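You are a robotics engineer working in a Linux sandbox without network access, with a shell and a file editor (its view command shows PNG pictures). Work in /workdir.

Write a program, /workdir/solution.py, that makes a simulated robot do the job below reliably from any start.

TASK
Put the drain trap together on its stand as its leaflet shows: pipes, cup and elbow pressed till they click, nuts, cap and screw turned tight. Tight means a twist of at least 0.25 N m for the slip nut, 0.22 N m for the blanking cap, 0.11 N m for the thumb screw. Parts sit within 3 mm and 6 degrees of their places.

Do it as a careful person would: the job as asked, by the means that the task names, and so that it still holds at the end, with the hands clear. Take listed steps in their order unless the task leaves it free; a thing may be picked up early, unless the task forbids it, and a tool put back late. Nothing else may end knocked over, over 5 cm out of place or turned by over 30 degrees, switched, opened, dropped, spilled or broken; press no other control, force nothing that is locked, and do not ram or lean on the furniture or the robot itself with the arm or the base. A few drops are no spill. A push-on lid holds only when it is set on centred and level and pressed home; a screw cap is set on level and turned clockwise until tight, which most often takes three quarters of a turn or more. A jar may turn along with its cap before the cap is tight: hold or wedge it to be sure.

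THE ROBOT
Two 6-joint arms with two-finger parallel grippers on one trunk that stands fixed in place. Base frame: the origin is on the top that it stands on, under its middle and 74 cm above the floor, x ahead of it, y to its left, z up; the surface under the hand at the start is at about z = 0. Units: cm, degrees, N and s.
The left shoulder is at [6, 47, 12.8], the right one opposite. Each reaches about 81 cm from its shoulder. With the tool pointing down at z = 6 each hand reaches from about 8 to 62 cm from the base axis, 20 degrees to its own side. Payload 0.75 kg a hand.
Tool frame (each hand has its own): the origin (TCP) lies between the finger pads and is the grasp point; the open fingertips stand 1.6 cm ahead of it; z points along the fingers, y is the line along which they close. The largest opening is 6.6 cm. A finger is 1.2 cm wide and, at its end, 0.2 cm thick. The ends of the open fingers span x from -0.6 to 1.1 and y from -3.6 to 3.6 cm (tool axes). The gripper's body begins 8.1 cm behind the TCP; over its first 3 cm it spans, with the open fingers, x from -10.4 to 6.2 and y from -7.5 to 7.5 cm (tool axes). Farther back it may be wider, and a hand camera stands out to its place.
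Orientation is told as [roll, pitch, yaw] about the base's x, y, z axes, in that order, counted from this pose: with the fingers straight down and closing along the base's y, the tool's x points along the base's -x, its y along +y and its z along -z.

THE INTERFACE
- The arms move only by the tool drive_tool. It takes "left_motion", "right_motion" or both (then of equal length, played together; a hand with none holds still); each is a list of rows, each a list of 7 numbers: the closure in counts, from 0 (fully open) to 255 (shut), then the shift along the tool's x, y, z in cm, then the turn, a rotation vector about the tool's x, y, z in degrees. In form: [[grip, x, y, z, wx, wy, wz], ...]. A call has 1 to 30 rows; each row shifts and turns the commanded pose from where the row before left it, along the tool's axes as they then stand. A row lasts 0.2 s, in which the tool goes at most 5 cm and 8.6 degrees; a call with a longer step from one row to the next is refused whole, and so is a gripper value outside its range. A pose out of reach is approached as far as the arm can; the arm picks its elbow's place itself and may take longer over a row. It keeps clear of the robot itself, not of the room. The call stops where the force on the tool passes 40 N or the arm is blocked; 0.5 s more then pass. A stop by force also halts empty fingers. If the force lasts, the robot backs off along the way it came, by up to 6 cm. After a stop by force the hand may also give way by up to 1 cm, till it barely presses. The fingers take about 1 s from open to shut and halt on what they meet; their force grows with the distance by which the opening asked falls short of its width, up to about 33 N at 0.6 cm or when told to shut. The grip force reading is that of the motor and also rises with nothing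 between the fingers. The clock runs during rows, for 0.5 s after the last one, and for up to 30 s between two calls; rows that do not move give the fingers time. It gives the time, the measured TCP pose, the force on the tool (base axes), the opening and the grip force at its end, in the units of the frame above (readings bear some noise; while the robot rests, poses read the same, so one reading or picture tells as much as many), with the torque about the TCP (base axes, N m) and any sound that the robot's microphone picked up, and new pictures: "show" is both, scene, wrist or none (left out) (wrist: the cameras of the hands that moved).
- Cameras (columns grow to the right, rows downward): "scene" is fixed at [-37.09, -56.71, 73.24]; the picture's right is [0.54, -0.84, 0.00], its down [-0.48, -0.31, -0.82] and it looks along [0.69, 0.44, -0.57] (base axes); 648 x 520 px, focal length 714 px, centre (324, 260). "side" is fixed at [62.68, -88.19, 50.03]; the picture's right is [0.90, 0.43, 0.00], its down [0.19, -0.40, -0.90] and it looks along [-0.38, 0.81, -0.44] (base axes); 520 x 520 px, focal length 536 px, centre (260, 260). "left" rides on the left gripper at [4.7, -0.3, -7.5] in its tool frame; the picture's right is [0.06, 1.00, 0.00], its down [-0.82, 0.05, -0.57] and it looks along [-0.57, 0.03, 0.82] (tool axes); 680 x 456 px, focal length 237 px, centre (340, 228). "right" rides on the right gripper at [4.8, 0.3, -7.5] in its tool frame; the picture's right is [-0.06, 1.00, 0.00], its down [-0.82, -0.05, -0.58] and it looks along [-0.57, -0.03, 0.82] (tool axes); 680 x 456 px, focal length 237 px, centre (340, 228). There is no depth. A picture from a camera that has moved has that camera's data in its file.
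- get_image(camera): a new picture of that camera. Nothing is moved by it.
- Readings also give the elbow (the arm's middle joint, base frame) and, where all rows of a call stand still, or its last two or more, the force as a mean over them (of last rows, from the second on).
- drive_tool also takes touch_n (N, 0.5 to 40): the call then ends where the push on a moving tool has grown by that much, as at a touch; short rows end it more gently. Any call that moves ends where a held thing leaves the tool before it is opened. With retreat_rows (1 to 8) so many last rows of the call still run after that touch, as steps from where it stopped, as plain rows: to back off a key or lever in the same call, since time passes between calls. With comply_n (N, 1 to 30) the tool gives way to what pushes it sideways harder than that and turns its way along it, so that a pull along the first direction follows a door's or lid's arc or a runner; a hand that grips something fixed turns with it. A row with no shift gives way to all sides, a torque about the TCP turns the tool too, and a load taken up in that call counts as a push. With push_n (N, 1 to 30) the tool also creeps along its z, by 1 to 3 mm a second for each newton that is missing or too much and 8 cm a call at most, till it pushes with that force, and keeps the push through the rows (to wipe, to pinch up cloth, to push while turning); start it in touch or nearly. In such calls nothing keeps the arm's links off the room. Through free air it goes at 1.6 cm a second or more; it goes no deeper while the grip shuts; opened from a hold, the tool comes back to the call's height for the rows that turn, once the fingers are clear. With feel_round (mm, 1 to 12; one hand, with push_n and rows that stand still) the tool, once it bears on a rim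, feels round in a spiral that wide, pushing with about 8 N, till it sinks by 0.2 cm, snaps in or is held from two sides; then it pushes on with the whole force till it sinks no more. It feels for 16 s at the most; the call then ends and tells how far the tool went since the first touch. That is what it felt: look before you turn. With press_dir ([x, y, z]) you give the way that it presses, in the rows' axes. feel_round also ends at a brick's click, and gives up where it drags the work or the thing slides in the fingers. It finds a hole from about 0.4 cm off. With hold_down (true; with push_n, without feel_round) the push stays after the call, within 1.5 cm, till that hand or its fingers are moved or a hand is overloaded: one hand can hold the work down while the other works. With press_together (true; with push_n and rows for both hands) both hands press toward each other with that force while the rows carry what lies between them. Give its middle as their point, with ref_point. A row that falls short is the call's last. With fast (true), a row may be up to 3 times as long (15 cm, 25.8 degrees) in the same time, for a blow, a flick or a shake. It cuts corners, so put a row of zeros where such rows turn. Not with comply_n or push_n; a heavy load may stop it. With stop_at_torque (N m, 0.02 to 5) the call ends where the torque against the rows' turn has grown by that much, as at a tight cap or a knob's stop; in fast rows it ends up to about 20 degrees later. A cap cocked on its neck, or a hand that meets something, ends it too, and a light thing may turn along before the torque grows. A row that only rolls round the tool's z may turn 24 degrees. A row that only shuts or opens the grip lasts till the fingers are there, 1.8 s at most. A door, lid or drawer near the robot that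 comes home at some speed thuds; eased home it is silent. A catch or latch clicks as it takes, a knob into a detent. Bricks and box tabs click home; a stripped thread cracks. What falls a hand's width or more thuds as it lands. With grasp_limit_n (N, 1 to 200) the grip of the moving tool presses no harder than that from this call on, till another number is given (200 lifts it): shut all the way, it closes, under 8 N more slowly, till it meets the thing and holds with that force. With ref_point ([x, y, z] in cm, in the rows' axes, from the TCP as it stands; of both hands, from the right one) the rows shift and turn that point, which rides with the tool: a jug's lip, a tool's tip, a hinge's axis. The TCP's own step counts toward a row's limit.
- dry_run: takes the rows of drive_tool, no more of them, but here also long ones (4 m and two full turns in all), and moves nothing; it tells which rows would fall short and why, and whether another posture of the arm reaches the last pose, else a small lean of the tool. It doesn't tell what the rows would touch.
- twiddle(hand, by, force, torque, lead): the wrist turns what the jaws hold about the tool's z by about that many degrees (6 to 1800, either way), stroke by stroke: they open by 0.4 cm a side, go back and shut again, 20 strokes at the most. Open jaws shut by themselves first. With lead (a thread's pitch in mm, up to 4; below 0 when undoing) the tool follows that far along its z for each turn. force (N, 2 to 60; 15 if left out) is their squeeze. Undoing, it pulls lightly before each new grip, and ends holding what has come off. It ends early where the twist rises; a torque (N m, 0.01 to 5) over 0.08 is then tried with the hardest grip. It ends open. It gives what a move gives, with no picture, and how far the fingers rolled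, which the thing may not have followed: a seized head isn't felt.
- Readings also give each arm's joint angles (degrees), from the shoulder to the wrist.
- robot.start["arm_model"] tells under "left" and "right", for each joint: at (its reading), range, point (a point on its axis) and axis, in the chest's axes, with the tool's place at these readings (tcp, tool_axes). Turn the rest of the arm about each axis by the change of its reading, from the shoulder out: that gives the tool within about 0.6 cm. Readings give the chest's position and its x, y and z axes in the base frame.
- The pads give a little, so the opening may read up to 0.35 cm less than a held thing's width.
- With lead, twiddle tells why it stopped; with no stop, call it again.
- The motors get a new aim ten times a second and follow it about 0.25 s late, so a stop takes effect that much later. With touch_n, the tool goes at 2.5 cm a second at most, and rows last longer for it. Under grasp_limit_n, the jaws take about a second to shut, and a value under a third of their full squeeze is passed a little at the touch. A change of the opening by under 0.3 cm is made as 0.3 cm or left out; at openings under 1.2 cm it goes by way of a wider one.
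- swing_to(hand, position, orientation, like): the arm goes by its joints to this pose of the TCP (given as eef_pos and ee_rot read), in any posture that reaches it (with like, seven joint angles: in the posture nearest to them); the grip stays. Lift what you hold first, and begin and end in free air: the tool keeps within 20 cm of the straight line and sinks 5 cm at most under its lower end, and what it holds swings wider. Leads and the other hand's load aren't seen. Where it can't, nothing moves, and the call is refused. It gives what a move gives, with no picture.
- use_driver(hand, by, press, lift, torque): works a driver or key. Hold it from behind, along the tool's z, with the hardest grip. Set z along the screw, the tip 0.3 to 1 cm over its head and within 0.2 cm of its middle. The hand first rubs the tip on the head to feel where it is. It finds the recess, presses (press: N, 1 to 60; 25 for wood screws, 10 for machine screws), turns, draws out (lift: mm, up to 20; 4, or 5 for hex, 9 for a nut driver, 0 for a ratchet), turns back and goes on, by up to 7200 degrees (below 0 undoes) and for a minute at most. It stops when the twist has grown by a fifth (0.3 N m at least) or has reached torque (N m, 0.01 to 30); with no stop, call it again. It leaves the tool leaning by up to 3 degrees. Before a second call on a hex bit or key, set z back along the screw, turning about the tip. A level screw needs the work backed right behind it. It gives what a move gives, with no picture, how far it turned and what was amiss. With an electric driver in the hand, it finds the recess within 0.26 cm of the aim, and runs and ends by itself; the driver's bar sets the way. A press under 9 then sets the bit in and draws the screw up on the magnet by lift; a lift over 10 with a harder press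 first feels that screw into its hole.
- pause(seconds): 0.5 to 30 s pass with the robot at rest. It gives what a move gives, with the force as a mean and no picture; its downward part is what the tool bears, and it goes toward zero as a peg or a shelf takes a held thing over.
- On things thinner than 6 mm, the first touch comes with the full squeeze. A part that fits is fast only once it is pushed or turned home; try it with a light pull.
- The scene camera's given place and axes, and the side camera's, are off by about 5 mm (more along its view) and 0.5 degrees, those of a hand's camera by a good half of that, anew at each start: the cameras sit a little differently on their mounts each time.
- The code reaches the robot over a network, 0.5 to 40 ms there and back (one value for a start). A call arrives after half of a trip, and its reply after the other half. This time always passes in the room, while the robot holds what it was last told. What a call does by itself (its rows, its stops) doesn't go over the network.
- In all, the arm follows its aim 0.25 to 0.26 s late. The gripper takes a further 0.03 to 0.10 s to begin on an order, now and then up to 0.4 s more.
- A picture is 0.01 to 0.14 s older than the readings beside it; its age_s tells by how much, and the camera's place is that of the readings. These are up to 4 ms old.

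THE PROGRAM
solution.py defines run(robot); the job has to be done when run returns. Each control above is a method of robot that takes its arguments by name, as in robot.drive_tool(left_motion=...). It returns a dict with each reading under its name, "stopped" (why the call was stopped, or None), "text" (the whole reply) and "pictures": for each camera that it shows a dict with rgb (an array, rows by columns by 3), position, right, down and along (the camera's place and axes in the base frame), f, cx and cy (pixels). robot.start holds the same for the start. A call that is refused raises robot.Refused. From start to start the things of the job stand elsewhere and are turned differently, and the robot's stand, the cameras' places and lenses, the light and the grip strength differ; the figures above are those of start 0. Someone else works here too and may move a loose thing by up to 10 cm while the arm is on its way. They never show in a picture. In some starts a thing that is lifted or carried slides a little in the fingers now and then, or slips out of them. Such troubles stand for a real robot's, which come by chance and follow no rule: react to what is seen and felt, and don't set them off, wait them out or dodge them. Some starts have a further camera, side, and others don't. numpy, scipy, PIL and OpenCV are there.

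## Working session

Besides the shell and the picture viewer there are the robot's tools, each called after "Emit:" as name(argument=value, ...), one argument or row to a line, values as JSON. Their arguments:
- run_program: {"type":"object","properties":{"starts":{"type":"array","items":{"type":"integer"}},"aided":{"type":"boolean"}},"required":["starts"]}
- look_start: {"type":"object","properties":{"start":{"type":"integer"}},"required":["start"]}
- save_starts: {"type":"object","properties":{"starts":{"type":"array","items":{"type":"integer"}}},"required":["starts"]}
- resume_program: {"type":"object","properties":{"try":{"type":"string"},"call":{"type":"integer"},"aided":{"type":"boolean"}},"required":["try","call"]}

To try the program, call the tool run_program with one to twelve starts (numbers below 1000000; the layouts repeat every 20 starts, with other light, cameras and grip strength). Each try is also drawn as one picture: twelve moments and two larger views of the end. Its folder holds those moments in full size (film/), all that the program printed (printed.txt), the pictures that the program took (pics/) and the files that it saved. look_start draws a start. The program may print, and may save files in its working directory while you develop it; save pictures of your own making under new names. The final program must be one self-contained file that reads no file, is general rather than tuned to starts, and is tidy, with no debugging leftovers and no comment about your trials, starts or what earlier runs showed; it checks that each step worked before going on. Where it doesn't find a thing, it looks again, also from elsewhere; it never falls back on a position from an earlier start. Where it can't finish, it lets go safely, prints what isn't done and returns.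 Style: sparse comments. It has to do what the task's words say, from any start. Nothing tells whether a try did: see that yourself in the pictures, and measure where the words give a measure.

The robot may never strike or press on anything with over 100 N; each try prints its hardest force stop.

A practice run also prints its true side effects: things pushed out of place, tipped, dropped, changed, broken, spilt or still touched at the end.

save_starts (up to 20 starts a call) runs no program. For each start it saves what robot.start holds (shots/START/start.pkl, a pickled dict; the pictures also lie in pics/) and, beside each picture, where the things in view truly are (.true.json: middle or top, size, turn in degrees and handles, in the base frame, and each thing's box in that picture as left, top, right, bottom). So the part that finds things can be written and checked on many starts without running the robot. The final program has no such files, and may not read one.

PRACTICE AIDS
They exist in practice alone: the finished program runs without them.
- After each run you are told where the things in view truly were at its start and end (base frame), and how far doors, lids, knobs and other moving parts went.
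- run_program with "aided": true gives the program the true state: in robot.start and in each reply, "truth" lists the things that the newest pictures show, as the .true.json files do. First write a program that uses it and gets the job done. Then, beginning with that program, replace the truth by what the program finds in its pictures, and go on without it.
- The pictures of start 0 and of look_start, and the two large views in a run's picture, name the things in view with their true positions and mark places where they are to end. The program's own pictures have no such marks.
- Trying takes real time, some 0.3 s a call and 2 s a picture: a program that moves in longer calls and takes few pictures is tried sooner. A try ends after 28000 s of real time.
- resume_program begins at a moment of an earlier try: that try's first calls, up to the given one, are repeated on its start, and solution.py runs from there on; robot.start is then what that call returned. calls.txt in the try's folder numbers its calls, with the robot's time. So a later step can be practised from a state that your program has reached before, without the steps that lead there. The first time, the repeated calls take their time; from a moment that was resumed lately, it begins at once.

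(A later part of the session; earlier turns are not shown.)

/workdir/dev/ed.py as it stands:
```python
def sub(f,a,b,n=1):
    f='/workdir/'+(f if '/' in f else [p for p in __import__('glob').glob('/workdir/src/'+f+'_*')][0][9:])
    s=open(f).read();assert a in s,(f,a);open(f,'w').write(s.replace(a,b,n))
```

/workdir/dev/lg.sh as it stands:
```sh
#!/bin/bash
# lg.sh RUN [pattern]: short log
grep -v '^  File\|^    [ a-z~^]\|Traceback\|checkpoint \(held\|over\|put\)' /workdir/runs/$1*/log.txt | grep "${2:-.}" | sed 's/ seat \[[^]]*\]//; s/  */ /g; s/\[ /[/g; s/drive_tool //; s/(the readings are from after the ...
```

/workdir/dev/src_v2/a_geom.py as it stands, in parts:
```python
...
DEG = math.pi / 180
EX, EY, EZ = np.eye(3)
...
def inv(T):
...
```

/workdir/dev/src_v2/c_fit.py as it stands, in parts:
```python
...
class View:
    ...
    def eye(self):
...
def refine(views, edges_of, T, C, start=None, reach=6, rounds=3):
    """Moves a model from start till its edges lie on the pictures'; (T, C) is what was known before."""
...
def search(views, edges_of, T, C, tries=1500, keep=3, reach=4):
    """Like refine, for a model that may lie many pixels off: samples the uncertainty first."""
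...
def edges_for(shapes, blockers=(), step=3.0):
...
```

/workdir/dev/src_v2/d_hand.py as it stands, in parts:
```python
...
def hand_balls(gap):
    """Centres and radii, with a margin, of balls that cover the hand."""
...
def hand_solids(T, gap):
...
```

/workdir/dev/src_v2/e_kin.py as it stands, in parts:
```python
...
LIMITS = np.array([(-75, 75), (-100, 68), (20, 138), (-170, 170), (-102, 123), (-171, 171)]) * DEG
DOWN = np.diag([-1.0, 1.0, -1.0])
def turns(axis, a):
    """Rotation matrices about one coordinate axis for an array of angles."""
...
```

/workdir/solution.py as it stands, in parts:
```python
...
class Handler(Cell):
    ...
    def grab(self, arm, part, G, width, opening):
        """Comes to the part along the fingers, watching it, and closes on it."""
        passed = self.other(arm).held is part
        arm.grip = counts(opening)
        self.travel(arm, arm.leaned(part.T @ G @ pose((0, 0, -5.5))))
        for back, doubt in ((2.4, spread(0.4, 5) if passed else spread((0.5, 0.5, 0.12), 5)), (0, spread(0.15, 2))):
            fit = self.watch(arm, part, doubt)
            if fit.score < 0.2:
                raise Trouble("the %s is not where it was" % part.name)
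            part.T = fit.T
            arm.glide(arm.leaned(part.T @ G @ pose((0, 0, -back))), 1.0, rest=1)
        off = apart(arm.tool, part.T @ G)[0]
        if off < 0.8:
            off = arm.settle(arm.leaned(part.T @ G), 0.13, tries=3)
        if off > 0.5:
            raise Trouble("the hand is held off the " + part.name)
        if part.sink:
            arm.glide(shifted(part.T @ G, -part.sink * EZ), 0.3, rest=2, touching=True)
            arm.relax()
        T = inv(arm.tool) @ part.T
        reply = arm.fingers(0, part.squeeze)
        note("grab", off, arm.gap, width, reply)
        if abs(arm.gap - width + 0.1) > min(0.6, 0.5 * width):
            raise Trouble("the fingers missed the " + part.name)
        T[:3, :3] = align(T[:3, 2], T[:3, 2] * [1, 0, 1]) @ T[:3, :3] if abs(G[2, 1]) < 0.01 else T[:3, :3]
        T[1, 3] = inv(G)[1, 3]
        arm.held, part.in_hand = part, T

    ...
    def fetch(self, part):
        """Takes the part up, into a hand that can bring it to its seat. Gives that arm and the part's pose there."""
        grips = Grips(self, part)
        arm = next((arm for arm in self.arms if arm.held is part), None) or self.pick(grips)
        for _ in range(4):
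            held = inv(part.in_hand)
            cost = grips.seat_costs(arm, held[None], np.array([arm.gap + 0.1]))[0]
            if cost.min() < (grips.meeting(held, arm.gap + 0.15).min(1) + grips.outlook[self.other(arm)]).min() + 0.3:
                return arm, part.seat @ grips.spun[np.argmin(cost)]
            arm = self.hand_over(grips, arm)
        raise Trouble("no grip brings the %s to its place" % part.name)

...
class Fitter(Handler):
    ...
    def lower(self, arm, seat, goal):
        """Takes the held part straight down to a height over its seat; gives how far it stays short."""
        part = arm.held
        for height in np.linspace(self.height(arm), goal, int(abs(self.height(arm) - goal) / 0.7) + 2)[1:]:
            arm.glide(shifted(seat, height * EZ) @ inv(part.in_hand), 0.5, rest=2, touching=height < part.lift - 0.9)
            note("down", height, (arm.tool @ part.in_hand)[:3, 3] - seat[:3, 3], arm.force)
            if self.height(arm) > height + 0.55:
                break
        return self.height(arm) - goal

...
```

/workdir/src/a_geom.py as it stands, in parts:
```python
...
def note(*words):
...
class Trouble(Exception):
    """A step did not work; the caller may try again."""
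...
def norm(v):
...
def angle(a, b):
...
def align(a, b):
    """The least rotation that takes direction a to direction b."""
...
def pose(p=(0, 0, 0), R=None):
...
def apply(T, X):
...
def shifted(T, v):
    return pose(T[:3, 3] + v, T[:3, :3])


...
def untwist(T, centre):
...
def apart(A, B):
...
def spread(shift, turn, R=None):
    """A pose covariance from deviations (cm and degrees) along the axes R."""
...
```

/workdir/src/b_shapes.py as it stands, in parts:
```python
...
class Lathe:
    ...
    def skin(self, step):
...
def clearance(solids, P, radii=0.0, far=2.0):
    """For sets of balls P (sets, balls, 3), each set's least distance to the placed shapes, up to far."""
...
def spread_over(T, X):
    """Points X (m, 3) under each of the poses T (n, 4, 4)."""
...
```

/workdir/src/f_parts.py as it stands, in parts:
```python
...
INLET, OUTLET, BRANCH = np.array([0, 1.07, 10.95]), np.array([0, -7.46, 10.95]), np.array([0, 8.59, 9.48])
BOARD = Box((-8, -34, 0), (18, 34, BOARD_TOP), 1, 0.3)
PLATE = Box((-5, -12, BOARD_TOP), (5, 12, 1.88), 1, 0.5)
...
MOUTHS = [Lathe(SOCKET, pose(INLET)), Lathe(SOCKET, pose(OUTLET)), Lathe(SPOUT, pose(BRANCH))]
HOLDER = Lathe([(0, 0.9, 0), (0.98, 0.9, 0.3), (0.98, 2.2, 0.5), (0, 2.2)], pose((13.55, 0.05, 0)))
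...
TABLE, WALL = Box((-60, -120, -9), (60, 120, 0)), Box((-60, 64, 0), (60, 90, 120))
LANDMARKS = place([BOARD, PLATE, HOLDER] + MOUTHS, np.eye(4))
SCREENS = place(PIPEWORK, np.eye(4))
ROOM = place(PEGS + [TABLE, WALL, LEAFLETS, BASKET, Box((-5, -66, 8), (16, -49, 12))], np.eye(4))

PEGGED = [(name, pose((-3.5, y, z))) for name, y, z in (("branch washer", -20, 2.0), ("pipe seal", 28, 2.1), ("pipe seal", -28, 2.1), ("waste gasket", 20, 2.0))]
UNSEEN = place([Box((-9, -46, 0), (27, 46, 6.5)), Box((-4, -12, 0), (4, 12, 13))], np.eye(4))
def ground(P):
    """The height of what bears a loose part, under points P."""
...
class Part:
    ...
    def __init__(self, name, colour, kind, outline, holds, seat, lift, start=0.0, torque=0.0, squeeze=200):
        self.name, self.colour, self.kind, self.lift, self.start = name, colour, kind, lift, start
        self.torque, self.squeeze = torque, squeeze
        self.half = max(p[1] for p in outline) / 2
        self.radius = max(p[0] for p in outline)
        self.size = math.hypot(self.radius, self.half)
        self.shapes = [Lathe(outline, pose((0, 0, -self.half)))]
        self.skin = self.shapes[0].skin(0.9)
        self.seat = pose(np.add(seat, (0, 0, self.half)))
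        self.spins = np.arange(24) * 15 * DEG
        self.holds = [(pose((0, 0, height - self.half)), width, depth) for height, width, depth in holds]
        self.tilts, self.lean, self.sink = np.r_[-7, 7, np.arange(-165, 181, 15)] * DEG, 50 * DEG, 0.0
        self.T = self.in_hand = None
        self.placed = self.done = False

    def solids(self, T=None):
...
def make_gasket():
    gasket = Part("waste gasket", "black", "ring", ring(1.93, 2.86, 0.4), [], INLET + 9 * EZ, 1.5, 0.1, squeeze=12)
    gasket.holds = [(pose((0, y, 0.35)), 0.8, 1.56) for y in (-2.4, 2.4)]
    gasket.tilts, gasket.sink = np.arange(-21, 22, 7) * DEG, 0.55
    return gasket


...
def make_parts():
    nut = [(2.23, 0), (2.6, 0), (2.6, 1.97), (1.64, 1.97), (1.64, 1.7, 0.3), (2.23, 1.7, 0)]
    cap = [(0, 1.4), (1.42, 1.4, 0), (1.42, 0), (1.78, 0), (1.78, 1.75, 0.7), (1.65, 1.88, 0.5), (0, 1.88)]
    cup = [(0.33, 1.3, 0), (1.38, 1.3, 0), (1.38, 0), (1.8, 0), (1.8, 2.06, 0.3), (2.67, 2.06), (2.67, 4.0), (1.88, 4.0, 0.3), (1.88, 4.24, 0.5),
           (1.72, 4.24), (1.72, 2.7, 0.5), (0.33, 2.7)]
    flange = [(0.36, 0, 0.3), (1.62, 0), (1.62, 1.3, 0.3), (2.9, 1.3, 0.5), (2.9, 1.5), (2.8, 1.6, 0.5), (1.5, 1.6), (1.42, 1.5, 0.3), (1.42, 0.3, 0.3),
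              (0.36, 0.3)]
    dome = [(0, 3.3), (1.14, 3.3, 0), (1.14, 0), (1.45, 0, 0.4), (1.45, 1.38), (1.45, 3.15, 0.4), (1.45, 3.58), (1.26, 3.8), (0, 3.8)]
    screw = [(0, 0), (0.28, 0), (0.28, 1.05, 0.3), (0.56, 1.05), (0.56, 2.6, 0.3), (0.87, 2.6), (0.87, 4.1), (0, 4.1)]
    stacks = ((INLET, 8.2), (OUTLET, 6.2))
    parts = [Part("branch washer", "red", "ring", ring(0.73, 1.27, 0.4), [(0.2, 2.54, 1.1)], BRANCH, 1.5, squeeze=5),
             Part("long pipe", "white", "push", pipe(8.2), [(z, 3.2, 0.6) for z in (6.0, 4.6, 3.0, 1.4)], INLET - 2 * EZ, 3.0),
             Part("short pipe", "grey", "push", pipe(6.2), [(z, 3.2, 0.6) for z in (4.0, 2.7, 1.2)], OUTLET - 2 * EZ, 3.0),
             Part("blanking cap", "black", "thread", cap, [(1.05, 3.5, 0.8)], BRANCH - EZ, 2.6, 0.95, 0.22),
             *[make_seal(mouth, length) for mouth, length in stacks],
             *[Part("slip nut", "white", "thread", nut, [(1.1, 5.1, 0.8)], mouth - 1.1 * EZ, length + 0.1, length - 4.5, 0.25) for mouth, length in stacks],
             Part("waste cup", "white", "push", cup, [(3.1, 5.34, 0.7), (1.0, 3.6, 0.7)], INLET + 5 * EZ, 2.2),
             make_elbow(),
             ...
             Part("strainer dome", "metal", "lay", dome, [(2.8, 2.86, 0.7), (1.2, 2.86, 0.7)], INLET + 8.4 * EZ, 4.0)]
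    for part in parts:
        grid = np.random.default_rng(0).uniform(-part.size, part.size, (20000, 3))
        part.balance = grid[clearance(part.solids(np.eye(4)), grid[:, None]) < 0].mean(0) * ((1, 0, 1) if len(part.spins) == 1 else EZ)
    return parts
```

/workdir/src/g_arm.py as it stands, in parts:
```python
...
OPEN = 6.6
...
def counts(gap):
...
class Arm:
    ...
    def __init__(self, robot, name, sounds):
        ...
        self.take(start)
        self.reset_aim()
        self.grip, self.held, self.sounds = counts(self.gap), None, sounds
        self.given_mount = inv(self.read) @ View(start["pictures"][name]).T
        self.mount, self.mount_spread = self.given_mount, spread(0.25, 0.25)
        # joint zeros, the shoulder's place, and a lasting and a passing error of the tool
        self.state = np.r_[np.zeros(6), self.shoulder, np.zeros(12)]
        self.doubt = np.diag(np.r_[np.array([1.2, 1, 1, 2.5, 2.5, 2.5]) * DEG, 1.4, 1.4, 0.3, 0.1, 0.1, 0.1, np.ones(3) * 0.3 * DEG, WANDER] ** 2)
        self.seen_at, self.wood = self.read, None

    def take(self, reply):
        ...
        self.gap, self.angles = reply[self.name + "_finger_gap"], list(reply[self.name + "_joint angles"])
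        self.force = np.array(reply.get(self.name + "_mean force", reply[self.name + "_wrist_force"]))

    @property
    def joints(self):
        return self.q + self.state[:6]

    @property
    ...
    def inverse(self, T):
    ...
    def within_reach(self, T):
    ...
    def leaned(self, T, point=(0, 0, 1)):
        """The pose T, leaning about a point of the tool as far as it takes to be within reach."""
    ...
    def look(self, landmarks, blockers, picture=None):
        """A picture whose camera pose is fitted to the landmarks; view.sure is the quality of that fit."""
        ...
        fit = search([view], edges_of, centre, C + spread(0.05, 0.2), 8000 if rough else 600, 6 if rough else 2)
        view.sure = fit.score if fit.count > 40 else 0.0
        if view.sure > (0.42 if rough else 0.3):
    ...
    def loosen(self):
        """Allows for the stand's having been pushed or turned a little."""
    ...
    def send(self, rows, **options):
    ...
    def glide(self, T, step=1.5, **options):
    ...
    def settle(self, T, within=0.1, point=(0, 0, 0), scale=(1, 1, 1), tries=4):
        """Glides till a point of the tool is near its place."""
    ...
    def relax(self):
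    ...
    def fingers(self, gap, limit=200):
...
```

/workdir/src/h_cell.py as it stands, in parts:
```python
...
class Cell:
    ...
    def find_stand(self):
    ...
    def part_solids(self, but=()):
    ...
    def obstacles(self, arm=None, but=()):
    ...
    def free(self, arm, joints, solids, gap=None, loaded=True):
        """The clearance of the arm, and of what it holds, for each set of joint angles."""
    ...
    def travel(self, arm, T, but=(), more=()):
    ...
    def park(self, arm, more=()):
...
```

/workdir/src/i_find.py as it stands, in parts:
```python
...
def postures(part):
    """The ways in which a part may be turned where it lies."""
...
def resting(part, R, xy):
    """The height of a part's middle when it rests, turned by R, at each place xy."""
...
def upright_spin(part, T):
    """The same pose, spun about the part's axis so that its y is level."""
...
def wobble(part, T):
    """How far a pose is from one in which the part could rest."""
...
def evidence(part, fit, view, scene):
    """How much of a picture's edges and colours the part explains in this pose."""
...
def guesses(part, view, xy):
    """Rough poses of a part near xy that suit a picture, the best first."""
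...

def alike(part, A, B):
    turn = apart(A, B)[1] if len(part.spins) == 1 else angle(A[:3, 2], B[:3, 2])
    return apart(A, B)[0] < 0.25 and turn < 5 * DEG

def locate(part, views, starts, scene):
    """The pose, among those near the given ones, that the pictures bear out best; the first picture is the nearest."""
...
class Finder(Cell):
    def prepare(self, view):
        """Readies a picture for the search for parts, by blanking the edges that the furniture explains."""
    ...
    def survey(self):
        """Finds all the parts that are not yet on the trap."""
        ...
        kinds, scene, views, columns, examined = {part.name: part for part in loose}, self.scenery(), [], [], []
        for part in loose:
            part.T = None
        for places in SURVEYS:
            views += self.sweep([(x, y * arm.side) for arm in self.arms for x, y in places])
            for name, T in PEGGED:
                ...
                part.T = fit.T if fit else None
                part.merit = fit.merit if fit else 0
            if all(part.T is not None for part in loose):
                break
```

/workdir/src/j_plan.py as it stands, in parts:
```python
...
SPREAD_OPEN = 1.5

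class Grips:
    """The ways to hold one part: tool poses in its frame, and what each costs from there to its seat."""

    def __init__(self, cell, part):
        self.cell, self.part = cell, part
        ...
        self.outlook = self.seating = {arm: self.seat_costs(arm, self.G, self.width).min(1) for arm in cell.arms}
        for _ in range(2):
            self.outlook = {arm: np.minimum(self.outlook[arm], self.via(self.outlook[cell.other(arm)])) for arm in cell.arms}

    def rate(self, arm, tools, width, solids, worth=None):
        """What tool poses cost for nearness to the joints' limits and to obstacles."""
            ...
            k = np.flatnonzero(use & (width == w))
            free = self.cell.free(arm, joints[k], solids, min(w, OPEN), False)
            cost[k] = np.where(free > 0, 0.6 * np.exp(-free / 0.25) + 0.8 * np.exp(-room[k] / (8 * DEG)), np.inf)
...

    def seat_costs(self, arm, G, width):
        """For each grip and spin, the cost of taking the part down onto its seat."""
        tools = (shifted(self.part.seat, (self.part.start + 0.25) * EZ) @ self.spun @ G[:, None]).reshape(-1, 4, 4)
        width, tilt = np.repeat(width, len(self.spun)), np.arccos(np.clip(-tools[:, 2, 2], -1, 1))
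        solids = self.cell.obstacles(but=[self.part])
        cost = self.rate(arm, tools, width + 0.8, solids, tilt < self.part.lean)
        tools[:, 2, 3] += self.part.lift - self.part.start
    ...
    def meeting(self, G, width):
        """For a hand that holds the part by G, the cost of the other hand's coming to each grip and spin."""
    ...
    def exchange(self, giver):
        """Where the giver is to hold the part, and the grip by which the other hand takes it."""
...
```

```bash
cd /workdir; dev/lg.sh 025_start7 'stroke\|snug\|tight\|turner\|stopped' 150 | cut -c1-150 | head -90
```

```text
#368 turner 0.24 255
#381 stroke 254.78 [-0.07 0.98 12.57] [4.23 6.9 2.05] 0.03
#392 stroke 509.62 [-0.06 1.09 12.16] [1.56 2.7 3.26] 0.01
#400 stroke 764.29 [-0.04 1.04 11.99] [0.39 -1.42 1.69] 0.02
#409 stroke 1018.94 [-0.01 1. 11.79] [2.3 1.98 2.81] 0.05
 #417 t606 : stopped in row 17 (right hand): the torque grew by the amount asked
#417 stroke 1104.93 [-0.07 0.99 11.78] [-2.9 -5.5 0.4] -0.24
#418 snug 0.10 2.18
#419 snug 0.28 2.67
#420 snug 0.32 2.85
#421 snug 0.37 3.50
#422 snug 0.48 3.80
#427 TRUE tight slip nut [0. 1. 10.9] tilt 0 yaw 61.00 believed [0.05 0.97 10.95]
 #454 t665 {'push_n': 8, 'feel_round': 3}: the right tool went since the first touch: [-0.01, -0.02, -1.42] | heard: pop | stopped in row 10 (right ha
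#459 turner 0.33 210
#472 stroke 209.53 [-0.1 -7.47 12.32] [-1.68 0.99 0.7 ] 0.10
#482 stroke 419.23 [-0.02 -7.41 12.26] [-3.83 -2.62 6.84] 0.02
#491 stroke 628.76 [-0.07 -7.37 12.1 ] [-5.07 -3.43 4.34] 0.07
#501 stroke 838.65 [0.02 -7.29 12.07] [-4.79 -3.62 4.74] 0.03
#511 stroke 1048.46 [0.09 -7.24 11.63] [-3.27 -1.9 4.5 ] 0.06
 #520 t783 : stopped in row 8 (right hand): the torque grew by the amount asked
#520 stroke 1088.66 [0.08 -7.48 11.57] [-1.1 -1.9 1.3] -0.15
#521 snug 0.09 1.70
#522 snug 0.20 1.97
#523 snug 0.24 1.95
#524 snug 0.28 2.14
#525 snug 0.33 2.58
#526 snug 0.41 2.61
#531 TRUE tight slip nut [0.2 -7.3 10.9] tilt 0 yaw -36.00 believed [0.14 -7.53 10.89]
 #556 t876 {'push_n': 30, 'feel_round': 3}: the left tool went since the first touch: [-0.06, -0.03, -0.2] | heard: snap | stopped in row 10 (left han
 #612 t974 {'push_n': 20, 'feel_round': 3}: the right tool went since the first touch: [0.08, -0.16, -0.35] | heard: snap | stopped in row 10 (right h
 #627 t993 : stopped in row 4 (left hand): the held thing left the tool
```

```bash
cd /workdir; dev/lg.sh 025_start7 'felt\|push_n\|heard' 230 | head -30; dev/lg.sh 030_start7 'left the' 260 | head -3; grep -h "left the" runs/*/log.txt | head -3 | cut -c1-300; ls runs/032_start3 runs/025_start7 | head -40 | tr '\n' ' '
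```

```text
 #454 t665 {'push_n': 8, 'feel_round': 3}: the right tool went since the first touch: [-0.01, -0.02, -1.42] | heard: pop | stopped in row 10 (right hand): it sank and bears again, or is held from two sides
#454 felt 0.80 [-0.15 -0.68 10.36]
 #554 t845 {'push_n': 20, 'feel_round': 3}: the left tool went since the first touch: [0.24, -0.05, -0.21]
#554 felt 0.04 [-2.17 -2.56 12.14]
 #555 t862 {'push_n': 30, 'feel_round': 3}: the left tool went since the first touch: [0.04, 0.24, -0.12]
#555 felt -0.09 [-5.22 -3.81 12.9 ]
 #556 t876 {'push_n': 30, 'feel_round': 3}: the left tool went since the first touch: [-0.06, -0.03, -0.2] | heard: snap | stopped in row 10 (left hand): it sank and bears again, or is held from two sides
#556 felt -0.27 [-3.59 -5.32 13.27]
 #612 t974 {'push_n': 20, 'feel_round': 3}: the right tool went since the first touch: [0.08, -0.16, -0.35] | heard: snap | stopped in row 10 (right hand): it sank and bears again, or is held from two sides
#612 felt -0.02 [1.86 2.43 11.37]
   #188 t374 drive_tool : stopped in row 5 (left hand): the held thing left the tool
   #150 t238 drive_tool : stopped in row 7 (right hand): the held thing left the tool
   #192 t288 drive_tool : stops so far: 1, the hardest at 55 N | stopped in row 5 (left hand): the held thing left the tool
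runs/025_start7: calls.txt ck_done4.pkl ck_done5.pkl ck_done6.pkl ck_done7.pkl ck_done8.pkl ck_done9.pkl ck_held4.pkl ck_held5.pkl ck_held6.pkl ck_held7.pkl ck_held8.pkl ck_held9.pkl ck_over4.pkl ck_over5.pkl ck_over6.pkl ck_over7.pkl ck_over8.pkl ck_over9.pkl ck_put4.pkl ck_put5.pkl ck_put6.pkl ck_put7.pkl ck_put8.pkl ck_put9.pkl film film.png log.txt moves.pkl pics printed.txt solution.py start.pkl views.pkl  runs/032_start3: calls.txt ck_end.pkl ck_surveyed.pkl 
```

```bash
cd /workdir; cp -r src dev/src_v3; cat > src/k_handle.py <<'E'


# ---------------------------------------------------------------- taking, passing and carrying parts

class Handler(Finder):
    def watch(self, arm, part, doubt):
        """Looks for a part that is not in this hand, near where it should be."""
        view = self.prepare(self.look(arm))
        blockers = SCREENS + LANDMARKS[1:] + self.part_solids([part]) + view.hidden_by[:-len(part.shapes) if self.other(arm).held else None]
        fit = search([view], edges_for(part.shapes, blockers), part.T, doubt, 1200, 3)
        fit.view = view
        note("watch", arm.name, part.name, view, fit, untwist(fit.T @ inv(part.T), part.T[:3, 3]))
        return fit

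    def confirm(self, part, fit):
        """Makes sure that a loose part still lies as it did."""
        view, scene = fit.view, LANDMARKS + SCREENS + ROOM + self.part_solids([part])
        merit = evidence(part, fit, view, scene)
        rival = locate(part, [view], guesses(part, view, fit.T[:2, 3])[:8], scene)
        note("confirm", merit, rival.merit if rival else 0)
        if rival and rival.merit > max(1.25 * merit + 3, 5) and not alike(part, rival.T, fit.T, 3):
            part.T = rival.T
        elif merit < 1 or fit.score < 0.2:
            part.T = None
        elif not alike(part, fit.T, part.T, 5):
            part.T = fit.T
        else:
            return
        raise Trouble("the %s does not lie as it did" % part.name)

    def grab(self, arm, part, G, width, opening):
        """Comes to the part along the fingers, watching it, and closes on it."""
        passed, arm.opening, arm.grip = self.other(arm).held is part, opening, counts(opening)
        ready = arm.leaned(part.T @ G @ pose((0, 0, -5.5)))
        self.travel(arm, ready)
        arm.settle(ready, 0.3, tries=2)
        for back, doubt in ((2.4, spread(0.4, 5) if passed else spread((0.5, 0.5, 0.2), 5)), (0, spread(0.15, 2))):
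            fit = self.watch(arm, part, doubt)
            if not passed and not part.placed:
                self.confirm(part, fit)
            if fit.score > 0.2:
                part.T = pose(fit.T[:3, 3]) if part.placed and part.radius > 1 else fit.T
            elif back:
                raise Trouble("the %s is not to be seen" % part.name)
            arm.glide(arm.leaned(part.T @ G @ pose((0, 0, -back))), 1.0, rest=1)
            if back:
                arm.settle(arm.leaned(part.T @ G @ pose((0, 0, -back))), 0.3, tries=2)
        off = apart(arm.tool, part.T @ G)[0]
        if off < 0.8:
            off = arm.settle(arm.leaned(part.T @ G), 0.13, tries=3)
        if off > 0.5:
            raise Trouble("the hand is held off the " + part.name)
        if part.sink:
            arm.glide(shifted(part.T @ G, -part.sink * EZ), 0.3, rest=2, touching=True)
            arm.relax()
        T = inv(arm.tool) @ part.T
        reply = arm.fingers(0, part.squeeze)
        note("grab", off, arm.gap, width, reply)
        if abs(arm.gap - width + 0.1) > min(0.6, 0.5 * width):
            raise Trouble("the fingers missed the " + part.name)
        T[:3, :3] = align(T[:3, 2], T[:3, 2] * [1, 0, 1]) @ T[:3, :3] if abs(G[2, 1]) < 0.01 else T[:3, :3]
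        T[1, 3] = inv(G)[1, 3]
        arm.hold(part, T)

    def check_hold(self, arm, doubt=1.0):
        """Looks at how the part lies in the fingers; gives the picture."""
        part, view = arm.held, self.look(arm)
        tool, edges_of = arm.tool, edges_for(part.shapes, SCREENS + MOUTH_SOLIDS + self.part_solids())
        shift, turn = np.array([0.2, 0.06, 0.2]), np.array([1.5, 4, 1.5]) * (0.25 if part.kind == "ring" else 1)
        fit = search([view], edges_of, tool @ part.in_hand, spread(shift * doubt, turn * doubt, tool[:3, :3]), 800, 3)
        slid = search([view], edges_of, tool @ part.in_hand, spread((0.6, 0.1, 0.6), (4, 14, 4), tool[:3, :3]), 3000, 4)
        note("hold", arm.name, part.name, view, fit, untwist(inv(tool) @ fit.T @ inv(part.in_hand), part.in_hand[:3, 3]), "wide", slid.score)
        if slid.score > fit.score + 0.08 and slid.count > 0.7 * fit.count:
            fit = slid
            note("slid", untwist(inv(tool) @ fit.T @ inv(part.in_hand), part.in_hand[:3, 3]))
        if fit.score > 0.22:
            part.in_hand = inv(tool) @ fit.T
        return view

    def pick(self, grips, arms):
        part = grips.part
        part.T, self.landmarks = upright_spin(part, part.T), LANDMARKS
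        arm, G, width, opening = grips.pick(arms, part.tried)
        part.tried.append((arm, part.T @ G))
        self.park(self.other(arm))
        arm.loosen()
        self.grab(arm, part, G, width, opening)
        arm.glide(arm.within_reach(shifted(arm.tool, 4.5 * EZ)), 1.0, rest=1)
        self.check_hold(arm)
        part.tried.pop()
        return arm

    def hand_over(self, grips, giver):
        part, taker = grips.part, self.other(giver)
        T, G, width = grips.exchange(giver)
        self.travel(giver, T)
        self.check_hold(giver)
        part.T = giver.tool @ part.in_hand
        self.grab(taker, part, G, width, min(width + SPREAD_OPEN, OPEN))
        giver.held = None
        self.let_go(giver, 1.2, 7)
        self.check_hold(taker)
        self.park(giver)
        return taker

    def let_go(self, arm, wider, back):
        if arm.held:
            arm.held.T, arm.held = arm.tool @ arm.held.in_hand, None
        arm.opening = min(arm.gap + wider, OPEN)
        arm.fingers(arm.opening)
        arm.glide(arm.leaned(arm.tool @ pose((0, 0, -back))), 1.0, rest=1)

    def lay_down(self, grips, arm, taker=None):
        """Sets the held part down on a free spot, which the taker is to reach."""
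        part, self.landmarks = arm.held, LANDMARKS
        T = grips.free_spot(arm, taker)
        self.park(self.other(arm))
        self.travel(arm, shifted(T, 3 * EZ) @ inv(part.in_hand))
        self.check_hold(arm)
        balls = apply(T @ inv(part.in_hand), hand_balls(arm.gap)[0])
        arm.glide(shifted(T, max((ground(balls) - balls[:, 2]).max(), 0) * EZ) @ inv(part.in_hand), 0.5, rest=2)
        self.let_go(arm, 1.2, 5.5)
        part.T[2, 3] = T[2, 3]
        part.T = self.watch(arm, part, spread((0.4, 0.4, 0.1), 4)).T

    def fetch(self, part):
        """Takes the part up, into a hand that can bring it to its seat. Gives that arm and the part's pose there."""
        grips = Grips(self, part)
        arm = next((arm for arm in self.arms if arm.held is part), None) or self.pick(grips, self.arms)
        for _ in range(4):
            held, other = inv(part.in_hand), self.other(arm)
            cost = grips.seat_costs(arm, held[None], np.array([arm.gap + 0.1]))[0]
            passing = np.inf if part.sink else (grips.meeting(held, arm.gap + 0.15).min(1) + grips.outlook[other]).min()
            if cost.min() < passing + 0.3:
                return arm, part.seat @ grips.spun[np.argmin(cost)]
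            if np.isfinite(passing):
                arm = self.hand_over(grips, arm)
            else:
                taker = min(self.arms, key=lambda arm: grips.outlook[arm].min())
                self.lay_down(grips, arm, taker)
                arm = self.pick(grips, [taker])
        raise Trouble("no grip brings the %s to its place" % part.name)

    def withdraw(self, arm):
        """After a mishap: takes the hand clear of what it is near."""
        arm.relax()
        if arm.held and (arm.held.placed or arm.held is self.other(arm).held):
            arm.held = None
        if not arm.held:
            arm.fingers(max(arm.opening, arm.gap))
        for way in ((arm.held.lift + 1) * EZ,) if arm.held else (-4 * arm.tool[:3, 2], 3 * EZ):
            near = self.free(arm, arm.joints[None], self.obstacles(arm) + (UNSEEN if any(part.T is None for part in self.parts) else []))[0] < 1.2
            goal = arm.leaned(shifted(arm.tool, way))
            if near and arm.room(arm.inverse(goal)) > -3 * DEG:
                arm.glide(goal, 0.8, rest=1)
E
cat > src/l_fit.py <<'E'


# ---------------------------------------------------------------- fitting parts

class Fitter(Handler):
    def at_stand(self, arm):
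        self.park(self.other(arm))
        self.landmarks = STAND
        arm.loosen()

    def height(self, arm):
        return (arm.tool @ arm.held.in_hand)[2, 3] - arm.held.seat[2, 3]

    def aim_over(self, arm, seat):
        """Brings the held part just over its seat; gives the seat as it is seen from there."""
        part = arm.held
        self.at_stand(arm)
        self.travel(arm, arm.leaned(shifted(seat, (part.lift + 0.8) * EZ) @ inv(part.in_hand)))
        for height in (part.lift - 0.2, part.lift - 0.5, part.lift - 0.5):
            view, seen = self.check_hold(arm, 0.6), seat
            if part.host:
                blockers = SCREENS + MOUTH_SOLIDS + self.part_solids([part.host]) + part.solids(arm.tool @ part.in_hand)
                fit = refine([view], edges_for(part.host.shapes, blockers), part.host.T, spread((0.1, 0.1, 0.03), 0.3), reach=3)
                seen = shifted(seat, (fit.T[:3, 3] - part.host.seat[:3, 3]) * [1, 1, 0]) if fit.score > 0.3 else seat
                note("host", fit, seen[:2, 3] - seat[:2, 3])
            foot = apply(part.in_hand, (0, 0, -part.half))
            off = norm((apply(arm.tool, foot) - seen[:3, 3])[:2])
            arm.settle(arm.leaned(shifted(seen, height * EZ) @ inv(part.in_hand), foot), 0.07, foot, (1, 1, 0.3))
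            if off < 0.12 and height < part.lift - 0.3:
                break
        return seen

    def lower(self, arm, seat, goal):
        """Takes the held part straight down to a height over its seat; gives how far it stays short."""
        part, foot = arm.held, apply(arm.held.in_hand, (0, 0, -arm.held.half))
        for height in np.linspace(self.height(arm), goal, int(abs(self.height(arm) - goal) / 0.7) + 2)[1:]:
            reply = arm.glide(arm.leaned(shifted(seat, height * EZ) @ inv(part.in_hand), foot), 0.5, rest=2, touching=height < part.lift - 0.9)
            note("down", height, (arm.tool @ part.in_hand)[:3, 3] - seat[:3, 3], arm.force)
            if reply["stopped"] or self.height(arm) > height + 0.55:
                break
        return self.height(arm) - goal

    def press(self, arm, force, feel=0):
        """Pushes straight down, feeling round for the way in if asked to; tells whether something clicked."""
        heard, options = len(self.sounds), {"feel_round": feel} if feel else {}
        arm.send([[arm.grip] + [0] * 6] * 12, push_n=force, press_dir=(-arm.tool[2, :3]).tolist(), **options)
        note("pressed", force, feel, self.height(arm) if arm.held else arm.tool[2, 3], arm.force)
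        return "snap" in self.sounds[heard:]

    def set_in(self, arm, seat):
        """Takes the held part from over its seat down into it; tells whether it got there."""
        part, heard = arm.held, len(self.sounds)
        goal = part.start - 0.1
        if part.sink:
            goal = part.start + 0.05 - part.half - apply(inv(part.in_hand), hand_balls(0)[0])[:, 2].min()
        short = self.lower(arm, seat, goal)
        if part.kind == "push":
            for force, feel in ((16, 3), (30, 0), (30, 3), (30, 0)):
                if "snap" not in self.sounds[heard:] and (feel or self.height(arm) < 1.2):
                    self.press(arm, force, feel)
            part.clicked = "snap" in self.sounds[heard:]
            arm.loosen()
        elif short > 0.4 and part.kind != "ring":
            self.press(arm, 8, 3)
        self.check_hold(arm)
        T = arm.tool @ part.in_hand
        off, tilt = norm(apply(T, (0, 0, -part.half))[:2] - seat[:2, 3]), angle(T[:3, 2], EZ)
        note("set", self.height(arm) - goal, off, tilt / DEG)
        return part.clicked or (self.height(arm) - goal < part.leeway and off < 0.4 and tilt < 12 * DEG)

    def put(self, part):
        """Fetches a part, sets it in its place, lets go and looks at how it sits."""
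        arm, seat = self.fetch(part)
        note("held", part)
        for _ in range(3):
            if self.set_in(arm, self.aim_over(arm, seat)):
                break
            arm.relax()
            arm.glide(arm.leaned(shifted(arm.tool, max(part.lift - self.height(arm), 1) * EZ)), 0.7, rest=1)
        else:
            raise Trouble("the %s does not go in" % part.name)
        note("down", part)
        arm.relax()
        if part.radius < 1:
            part.placed = True
            self.stroke(arm, part, min(LIMITS[5, 1] - arm.q[5], math.pi) / DEG - 5)
        arm.held = None
        part.T = shifted(seat, min(part.start, 1) * EZ)
        self.let_go(arm, 0.95 if part.sink else 1.2, part.lift - part.start + 2)
        self.review(arm, part)
        note("put", part)

    def review(self, arm, part):
        """Looks at a part that has just been let go, and raises Trouble unless it is on its place."""
        fit, part.placed = self.watch(arm, part, spread((0.15, 0.15, 0.6), 3)), False
        scene = STAND + SCREENS + self.part_solids([part])
        if part.name == "pipe seal":
            shoulder = shifted(part.seat, (part.start - 1.4) * EZ)
            hooked = [shoulder @ pose(R=turns(2, a) @ turns(1, tilt * DEG)) for a in np.arange(8) * math.pi / 4 for tilt in (8, 22)]
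            fits = [refine([fit.view], edges_for(part.shapes, scene), T, spread(0.2, 5)) for T in hooked + [part.seat]]
            merits = [evidence(part, other, fit.view, scene) for other in fits]
            part.T, part.placed = fits[int(np.argmax(merits))].T, max(merits) > 2
            note("seal", max(merits), merits[-1])
        else:
            off = fit.T[:3, 3] - part.seat[:3, 3]
            good = norm(off[:2]) < 0.45 and off[2] < min(part.start, 1) + part.leeway and angle(fit.T[:3, 2], EZ) < (25 if part.torque else 9) * DEG
            part.T, part.placed = fit.T, part.clicked or (good and fit.score > 0.15)
            note("sits", off, angle(fit.T[:3, 2], EZ) / DEG, evidence(part, fit, fit.view, scene))
        if not part.placed:
            part.T = part.T if fit.score > 0.3 and part.name != "pipe seal" else None
            raise Trouble("the %s does not sit in its place" % part.name)

    def from_above(self, part, G, opening, sweeping):
        """The arm and the spin of the grip G along a fitted part's axis, and how far that grip can turn on."""
        G, best = np.array([pose(R=turns(2, -k * 15 * DEG)) @ G for k in range(24)]), (np.inf,)
        solids = self.obstacles(but=[part])
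        for arm in self.arms:
            tools = [np.array([arm.leaned(T @ g) for g in G]) for T in (part.T, pose(part.seat[:3, 3], part.T[:3, :3]))]
            cost = np.maximum(*[rate(self, arm, T, np.full(len(G), opening), solids) for T in tools]) + 20 * angle(tools[1][0, :3, 2], -part.T[:3, 2])
            roll = arm.inverse(tools[0])[:, 5]
            for first, n in itertools.product(range(24), range(3, 18) if sweeping else (0,)):
                span = (first + np.arange(n + 1)) % 24
                value = cost[span].max() + 2.0 / max(n, 1)
                if roll[span[-1]] >= roll[first] and value < best[0]:
                    best = value, arm, G[first], n * 15
        if not np.isfinite(best[0]):
            raise Trouble("no hand reaches the %s from above" % part.name)
        return best[1:]

    def press_home(self, part):
        """Presses on a fitted part with the fingertips."""
        height, gap, closing = part.top
        part.T = part.seat.copy()
        arm, G, _ = self.from_above(part, pose((0, 0, height - part.half + 2.0), DOWN) @ pose((-0.33, 0, 0)), gap + 0.3, False)
        self.at_stand(arm)
        arm.opening, arm.grip = gap, counts(gap)
        self.travel(arm, arm.leaned(shifted(part.T @ G, 3.5 * EZ)))
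        for back in (1.6, 0):
            self.look(arm)
            arm.settle(arm.leaned(shifted(part.T @ G, back * EZ)), 0.08, (0, 0, 1.5), (1, 1, 0.3))
        if closing:
            arm.fingers(0, 10)
        part.clicked = self.press(arm, 30) or part.clicked
        arm.relax()
        self.let_go(arm, 0.8 * closing, 4)
        arm.loosen()
        off = self.watch(arm, part, spread((0.1, 0.1, 0.5), 2)).T[:3, 3] - part.seat[:3, 3]
        if off[2] > 0.3 and not part.clicked:
            raise Trouble("the %s does not click home" % part.name)

    def stroke(self, arm, part, sweep):
        """Turns the held part on by up to sweep degrees; tells whether it has come tight."""
        arm.glide(shifted(arm.tool, -0.15 * EZ), touching=True)
        start, below = arm.q[5], self.height(arm)
        reply = arm.roll(max(sweep, 6), 12 if below > 0.45 else 6, stop_at_torque=0.07 + 0.3 * part.torque)
        note("stroke", (arm.q[5] - start) / DEG, self.height(arm), arm.force, arm.twist)
        twists = []
        while reply["stopped"] and len(twists) < 14 and arm.room(arm.joints) > -3 * DEG:
            arm.roll(*[1.5 if max(twists, default=0) < 0.8 * part.torque else 0.7] * 2)
            twists.append(arm.twist)
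            if len(twists) > 1 and sum(twists[-2:]) / 2 > 1.25 * part.torque + 0.06:
                break
        note("snug", np.array(twists))
        arm.relax()
        return len(twists) > 1 and sum(twists[-2:]) / 2 > 1.25 * part.torque + 0.06

    def tighten(self, part):
        F, width, depth = part.holds[0]
        part.T, opening = pose(part.T[:3, 3]), min(width + 1.3, OPEN)
        arm, G, sweep = self.from_above(part, F @ pose((0, 0, depth), DOWN), opening, True)
        self.at_stand(arm)
        self.grab(arm, part, G, width, opening)
        for _ in range(int(2400 / sweep) + 3):
            start = arm.q[5]
            tight = self.stroke(arm, part, sweep)
            part.T, arm.held = pose((arm.tool @ part.in_hand)[:3, 3]), None
            arm.fingers(min(arm.gap + 1.1, OPEN))
            if tight:
                break
            arm.roll((start - arm.aim[5]) / DEG, 20)
            arm.loosen()
            fit = self.watch(arm, part, spread(0.15, 1.5))
            part.T = pose(fit.T[:3, 3]) if fit.score > 0.2 else part.T
            note("turning", part)
            arm.settle(arm.leaned(part.T @ G), 0.15, tries=3)
            arm.relax()
            arm.fingers(0)
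            if abs(arm.gap - width) > 0.6:
                raise Trouble("the fingers missed the " + part.name)
            arm.hold(part, inv(arm.tool) @ part.T)
        self.let_go(arm, 0, part.lift + 1)
        arm.loosen()
        part.T = self.watch(arm, part, spread((0.15, 0.15, 0.3), 2)).T
        note("tight", part)
        if not tight or part.T[2, 3] - part.seat[2, 3] > 0.4:
            raise Trouble("the %s does not come down tight" % part.name)
E
cat > src/m_job.py <<'E'


# ---------------------------------------------------------------- the job

class Job(Fitter):
    def steps(self):
        """The leaflet's order. Both nuts go on before either is turned, as they take the seals down."""
        washer, long_pipe, short_pipe, cap, seal, other_seal, nut, other_nut, cup, elbow, gasket, flange, screw, dome = self.parts
        return [(self.place, washer), (self.click, long_pipe), (self.click, short_pipe), (self.screw_on, cap), (self.place, seal),
                (self.place, other_seal), (self.place, nut), (self.place, other_nut), (self.screw_on, nut), (self.screw_on, other_nut),
                (self.click, cup), (self.click, elbow), (self.place, gasket), (self.place, flange), (self.screw_on, screw), (self.place, dome)]

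    def place(self, part):
        if not part.placed:
            if all(arm.held is not part for arm in self.arms):
                if part.T is None:
                    self.survey()
                self.choose_twin(part)
                if part.T is None:
                    raise Trouble("the %s is not to be found" % part.name)
            self.put(part)

    def choose_twin(self, part):
        """Of two like parts, the inlet gets the one that lies on its side."""
        for twin in self.parts:
            if twin.name == part.name and twin is not part and not twin.placed and twin.T is not None:
                if part.T is None or (twin.T[1, 3] - part.T[1, 3]) * (part.seat[1, 3] - twin.seat[1, 3]) > 0:
                    part.T, twin.T = twin.T, part.T

    def click(self, part):
        self.place(part)
        if not part.clicked:
            self.press_home(part)
        part.T, part.done = part.seat.copy() if len(part.spins) > 1 else pose(part.seat[:3, 3], part.T[:3, :3]), True

    def screw_on(self, part):
        self.place(part)
        self.tighten(part)
        part.T, part.done = part.seat.copy(), True

    def mend(self, part):
        """A pop tells that a push fit has come loose; the top one of that stack is pressed again."""
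        if "pop" in self.sounds:
            for mouth in (INLET, OUTLET):
                stack = [other for other in self.parts if other.clicked and other.done and norm((other.seat[:3, 3] - mouth)[:2]) < 1]
                if stack and norm((part.seat[:3, 3] - mouth)[:2]) < 8:
                    self.press_home(stack[-1])
        self.sounds.clear()

    def attempt(self, step, part):
        for count in range(8):
            try:
                if count:
                    self.recover(part, count)
                step(part)
                return self.mend(part)
            except (Trouble, self.robot.Refused) as trouble:
                print("%s: %s" % (part.name, trouble))
                note("TROUBLE", str(trouble), part)
        raise Trouble("the %s could not be fitted" % part.name)

    def recover(self, part, count):
        for arm in sorted(self.arms, key=lambda arm: bool(arm.held)):
            self.withdraw(arm)
        holder = next((arm for arm in self.arms if arm.held), None)
        if holder and count % 2 == 0:
            self.lay_down(Grips(self, part), holder)
        elif not holder and not part.placed and count % 3 == 0:
            part.T = None

    def stand_clear(self):
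        for arm in self.arms:
            try:
                self.withdraw(arm)
                if arm.held:
                    self.lay_down(Grips(self, arm.held), arm)
                self.park(arm)
            except (Trouble, self.robot.Refused) as trouble:
                print("While standing clear: %s" % trouble)


def run(robot):
    job = Job(robot)
    try:
        job.find_stand()
        for step, part in job.steps():
            job.attempt(step, part)
    except Trouble as trouble:
        print("Stopped: %s. Not done: %s." % (trouble, ", ".join(part.name for part in job.parts if not part.finished())))
    job.stand_clear()
E
cd dev; python3 - <<'E'
from ed import *
# parts
sub('f','''        self.T = self.in_hand = None
        self.placed = self.done = False
''','''        self.T = self.in_hand = self.host = self.top = None
        self.placed = self.clicked = self.done = False
        self.leeway, self.tried = 0.6, []

    def finished(self):
        return self.done if self.kind in ("push", "thread") else self.placed
''')
sub('f','''    for part in parts:
        grid''','''    for k, host in ((4, 1), (5, 2), (6, 1), (7, 2), (8, 1), (9, 2), (10, 8), (11, 8), (12, 11), (13, 11)):
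        parts[k].host = parts[host]
    for k, top in ((1, (7.0, 3.7, True)), (2, (5.0, 3.7, True)), (8, (4.0, 4.3, False)), (9, (4.6, 0.6, False))):
        parts[k].top = top
    parts[6].leeway = parts[7].leeway = 0.9
    parts[12].lean = 9 * DEG
    for part in parts:
        grid''')
sub('f','np.arange(-21, 22, 7) * DEG, 0.55','np.arange(-12, 13, 6) * DEG, 0.55')
sub('f','''LANDMARKS = place([BOARD, PLATE, HOLDER] + MOUTHS, np.eye(4))
''','''MOUTH_SOLIDS = place(MOUTHS, np.eye(4))
STAND = place([PLATE], np.eye(4)) + MOUTH_SOLIDS
LANDMARKS = place([BOARD, HOLDER], np.eye(4)) + STAND
''')
# arm
sub('g','''        self.grip, self.held, self.sounds = counts(self.gap), None, sounds
''','''        self.grip, self.opening, self.held, self.width, self.sounds = counts(self.gap), OPEN, None, 0.0, sounds
''')
sub('g','''reply[self.name + "_wrist_force"]))
''','''reply[self.name + "_wrist_force"]))
        self.twist = float(-self.read[:3, 2] @ reply[self.name + "_torque"])

    def hold(self, part, in_hand):
        self.held, self.width, part.in_hand = part, self.gap, in_hand
''')
sub('g','''            self.reset_aim()
        return reply

    def reset_aim''','''            self.reset_aim()
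        if self.held and ("left the tool" in reply["text"] or self.gap < 0.4 * self.width):
            part, self.held = self.held, None
            part.T = part.T if part.placed else None
            raise Trouble("the %s has slipped out of the fingers" % part.name)
        return reply

    def reset_aim''')
sub('g','fit.count > 40','fit.count > 25')
# planner
s=open('/workdir/src/j_plan.py').read()
a=s.index('    def rate(');b=s.index('    def seat_costs')
body=s[a:b];s=s[:a]+s[b:]
body='\n'.join(l[4:] for l in body.split('\n')).replace('def rate(self, arm','def rate(cell, arm').replace('self.cell.free','cell.free')
s=s.replace('class Grips:',body.rstrip()+'\n\n\nclass Grips:').replace('self.rate(','rate(self.cell, ')
s=s.replace('''        for _ in range(2):
            self.outlook''','''        for _ in range(0 if part.sink else 2):
            self.outlook''')
s+='''
    def free_spot(self, arm, taker=None):
        """A pose in which this hand can set the held part down on free, level ground."""
        cell, part, count = self.cell, self.part, 2500
        flat = [R for R in postures(part) if wobble(part, pose((10, 20, resting(part, R, (10, 20))), R)) < 0.1 and R[2, 2] > -0.7]
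        places = np.tile(np.eye(4), (count, 1, 1))
        places[:, :3, :3] = turns(2, cell.rng.uniform(-4, 4, count)) @ np.array(flat)[cell.rng.integers(len(flat), size=count)] @ self.spun[
            cell.rng.integers(len(self.spun), size=count), :3, :3]
        places[:, :2, 3] = xy = cell.rng.uniform((-15, -25), (16, 25), (count, 2))
        around = ground(xy[:, None] + (part.size + 0.7) * np.array([(1, 1), (1, -1), (-1, 1), (-1, -1)]))
        places[:, 2, 3] = around[:, 0] - (places[:, 2, :3] @ part.skin.T).min(1)
        solids, tools = cell.obstacles(but=[part]), shifted_all(places @ inv(part.in_hand), 0.3 * EZ)
        room = clearance([solid for solid in solids if solid[0] not in (BOARD, TABLE)], spread_over(places, part.skin[::2]), far=3.0)
        width = np.full(count, arm.gap + 1.3)
        cost = rate(cell, arm, tools, width, solids, (np.ptp(around, axis=1) == 0) & (room > 1.5) & (tools[:, 2, 2] < -0.4))
        cost += rate(cell, arm, shifted_all(tools, 3 * EZ), width, solids, np.isfinite(cost))
        cost += 0.3 * (3 - room) + 0.7 * (around[:, 0] == 0) + (places[:, 2, 2] < 0.9) * (part.half < 2.5) + 0.02 * np.abs(xy[:, 1])
        if taker:
            cost += 0.5 * np.maximum(np.linalg.norm(xy - taker.state[6:8], axis=1) - 57, 0)
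        if not np.isfinite(cost.min()):
            raise Trouble("there is no free spot for the " + part.name)
        return places[np.argmin(cost)]
'''
s=s.replace('shifted_all(','shifted(')
open('/workdir/src/j_plan.py','w').write(s)
sub('a','''    return pose(T[:3, 3] + v, T[:3, :3])''','''    T = T.copy()
    T[..., :3, 3] += v
    return T''')
sub('i','''def alike(part, A, B):''','''def alike(part, A, B, times=1):''')
sub('i','''apart(A, B)[0] < 0.25 and turn < 5 * DEG''','''apart(A, B)[0] < 0.25 * times and turn < 5 * DEG * times''')
sub('i','''        for part in loose:
            part.T = None
''','''        for part in loose:
            part.T = None
        self.landmarks = LANDMARKS
''')
sub('i','''                part.merit = fit.merit if fit else 0
''','''                note("found", part.name, fit.merit if fit else 0, part)
''')
sub('k','LANDMARKS[1:] + self.part_solids([part]) + view.hidden_by[:-len(part.shapes) if self.other(arm).held else None]','STAND + self.part_solids([part]) + hand_solids(self.other(arm).tool, self.other(arm).gap)')
E
grep -n "seating" ../src/*.py
```

```text
../src/j_plan.py:35:        self.outlook = self.seating = {arm: self.seat_costs(arm, self.G, self.width).min(1) for arm in cell.arms}
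```

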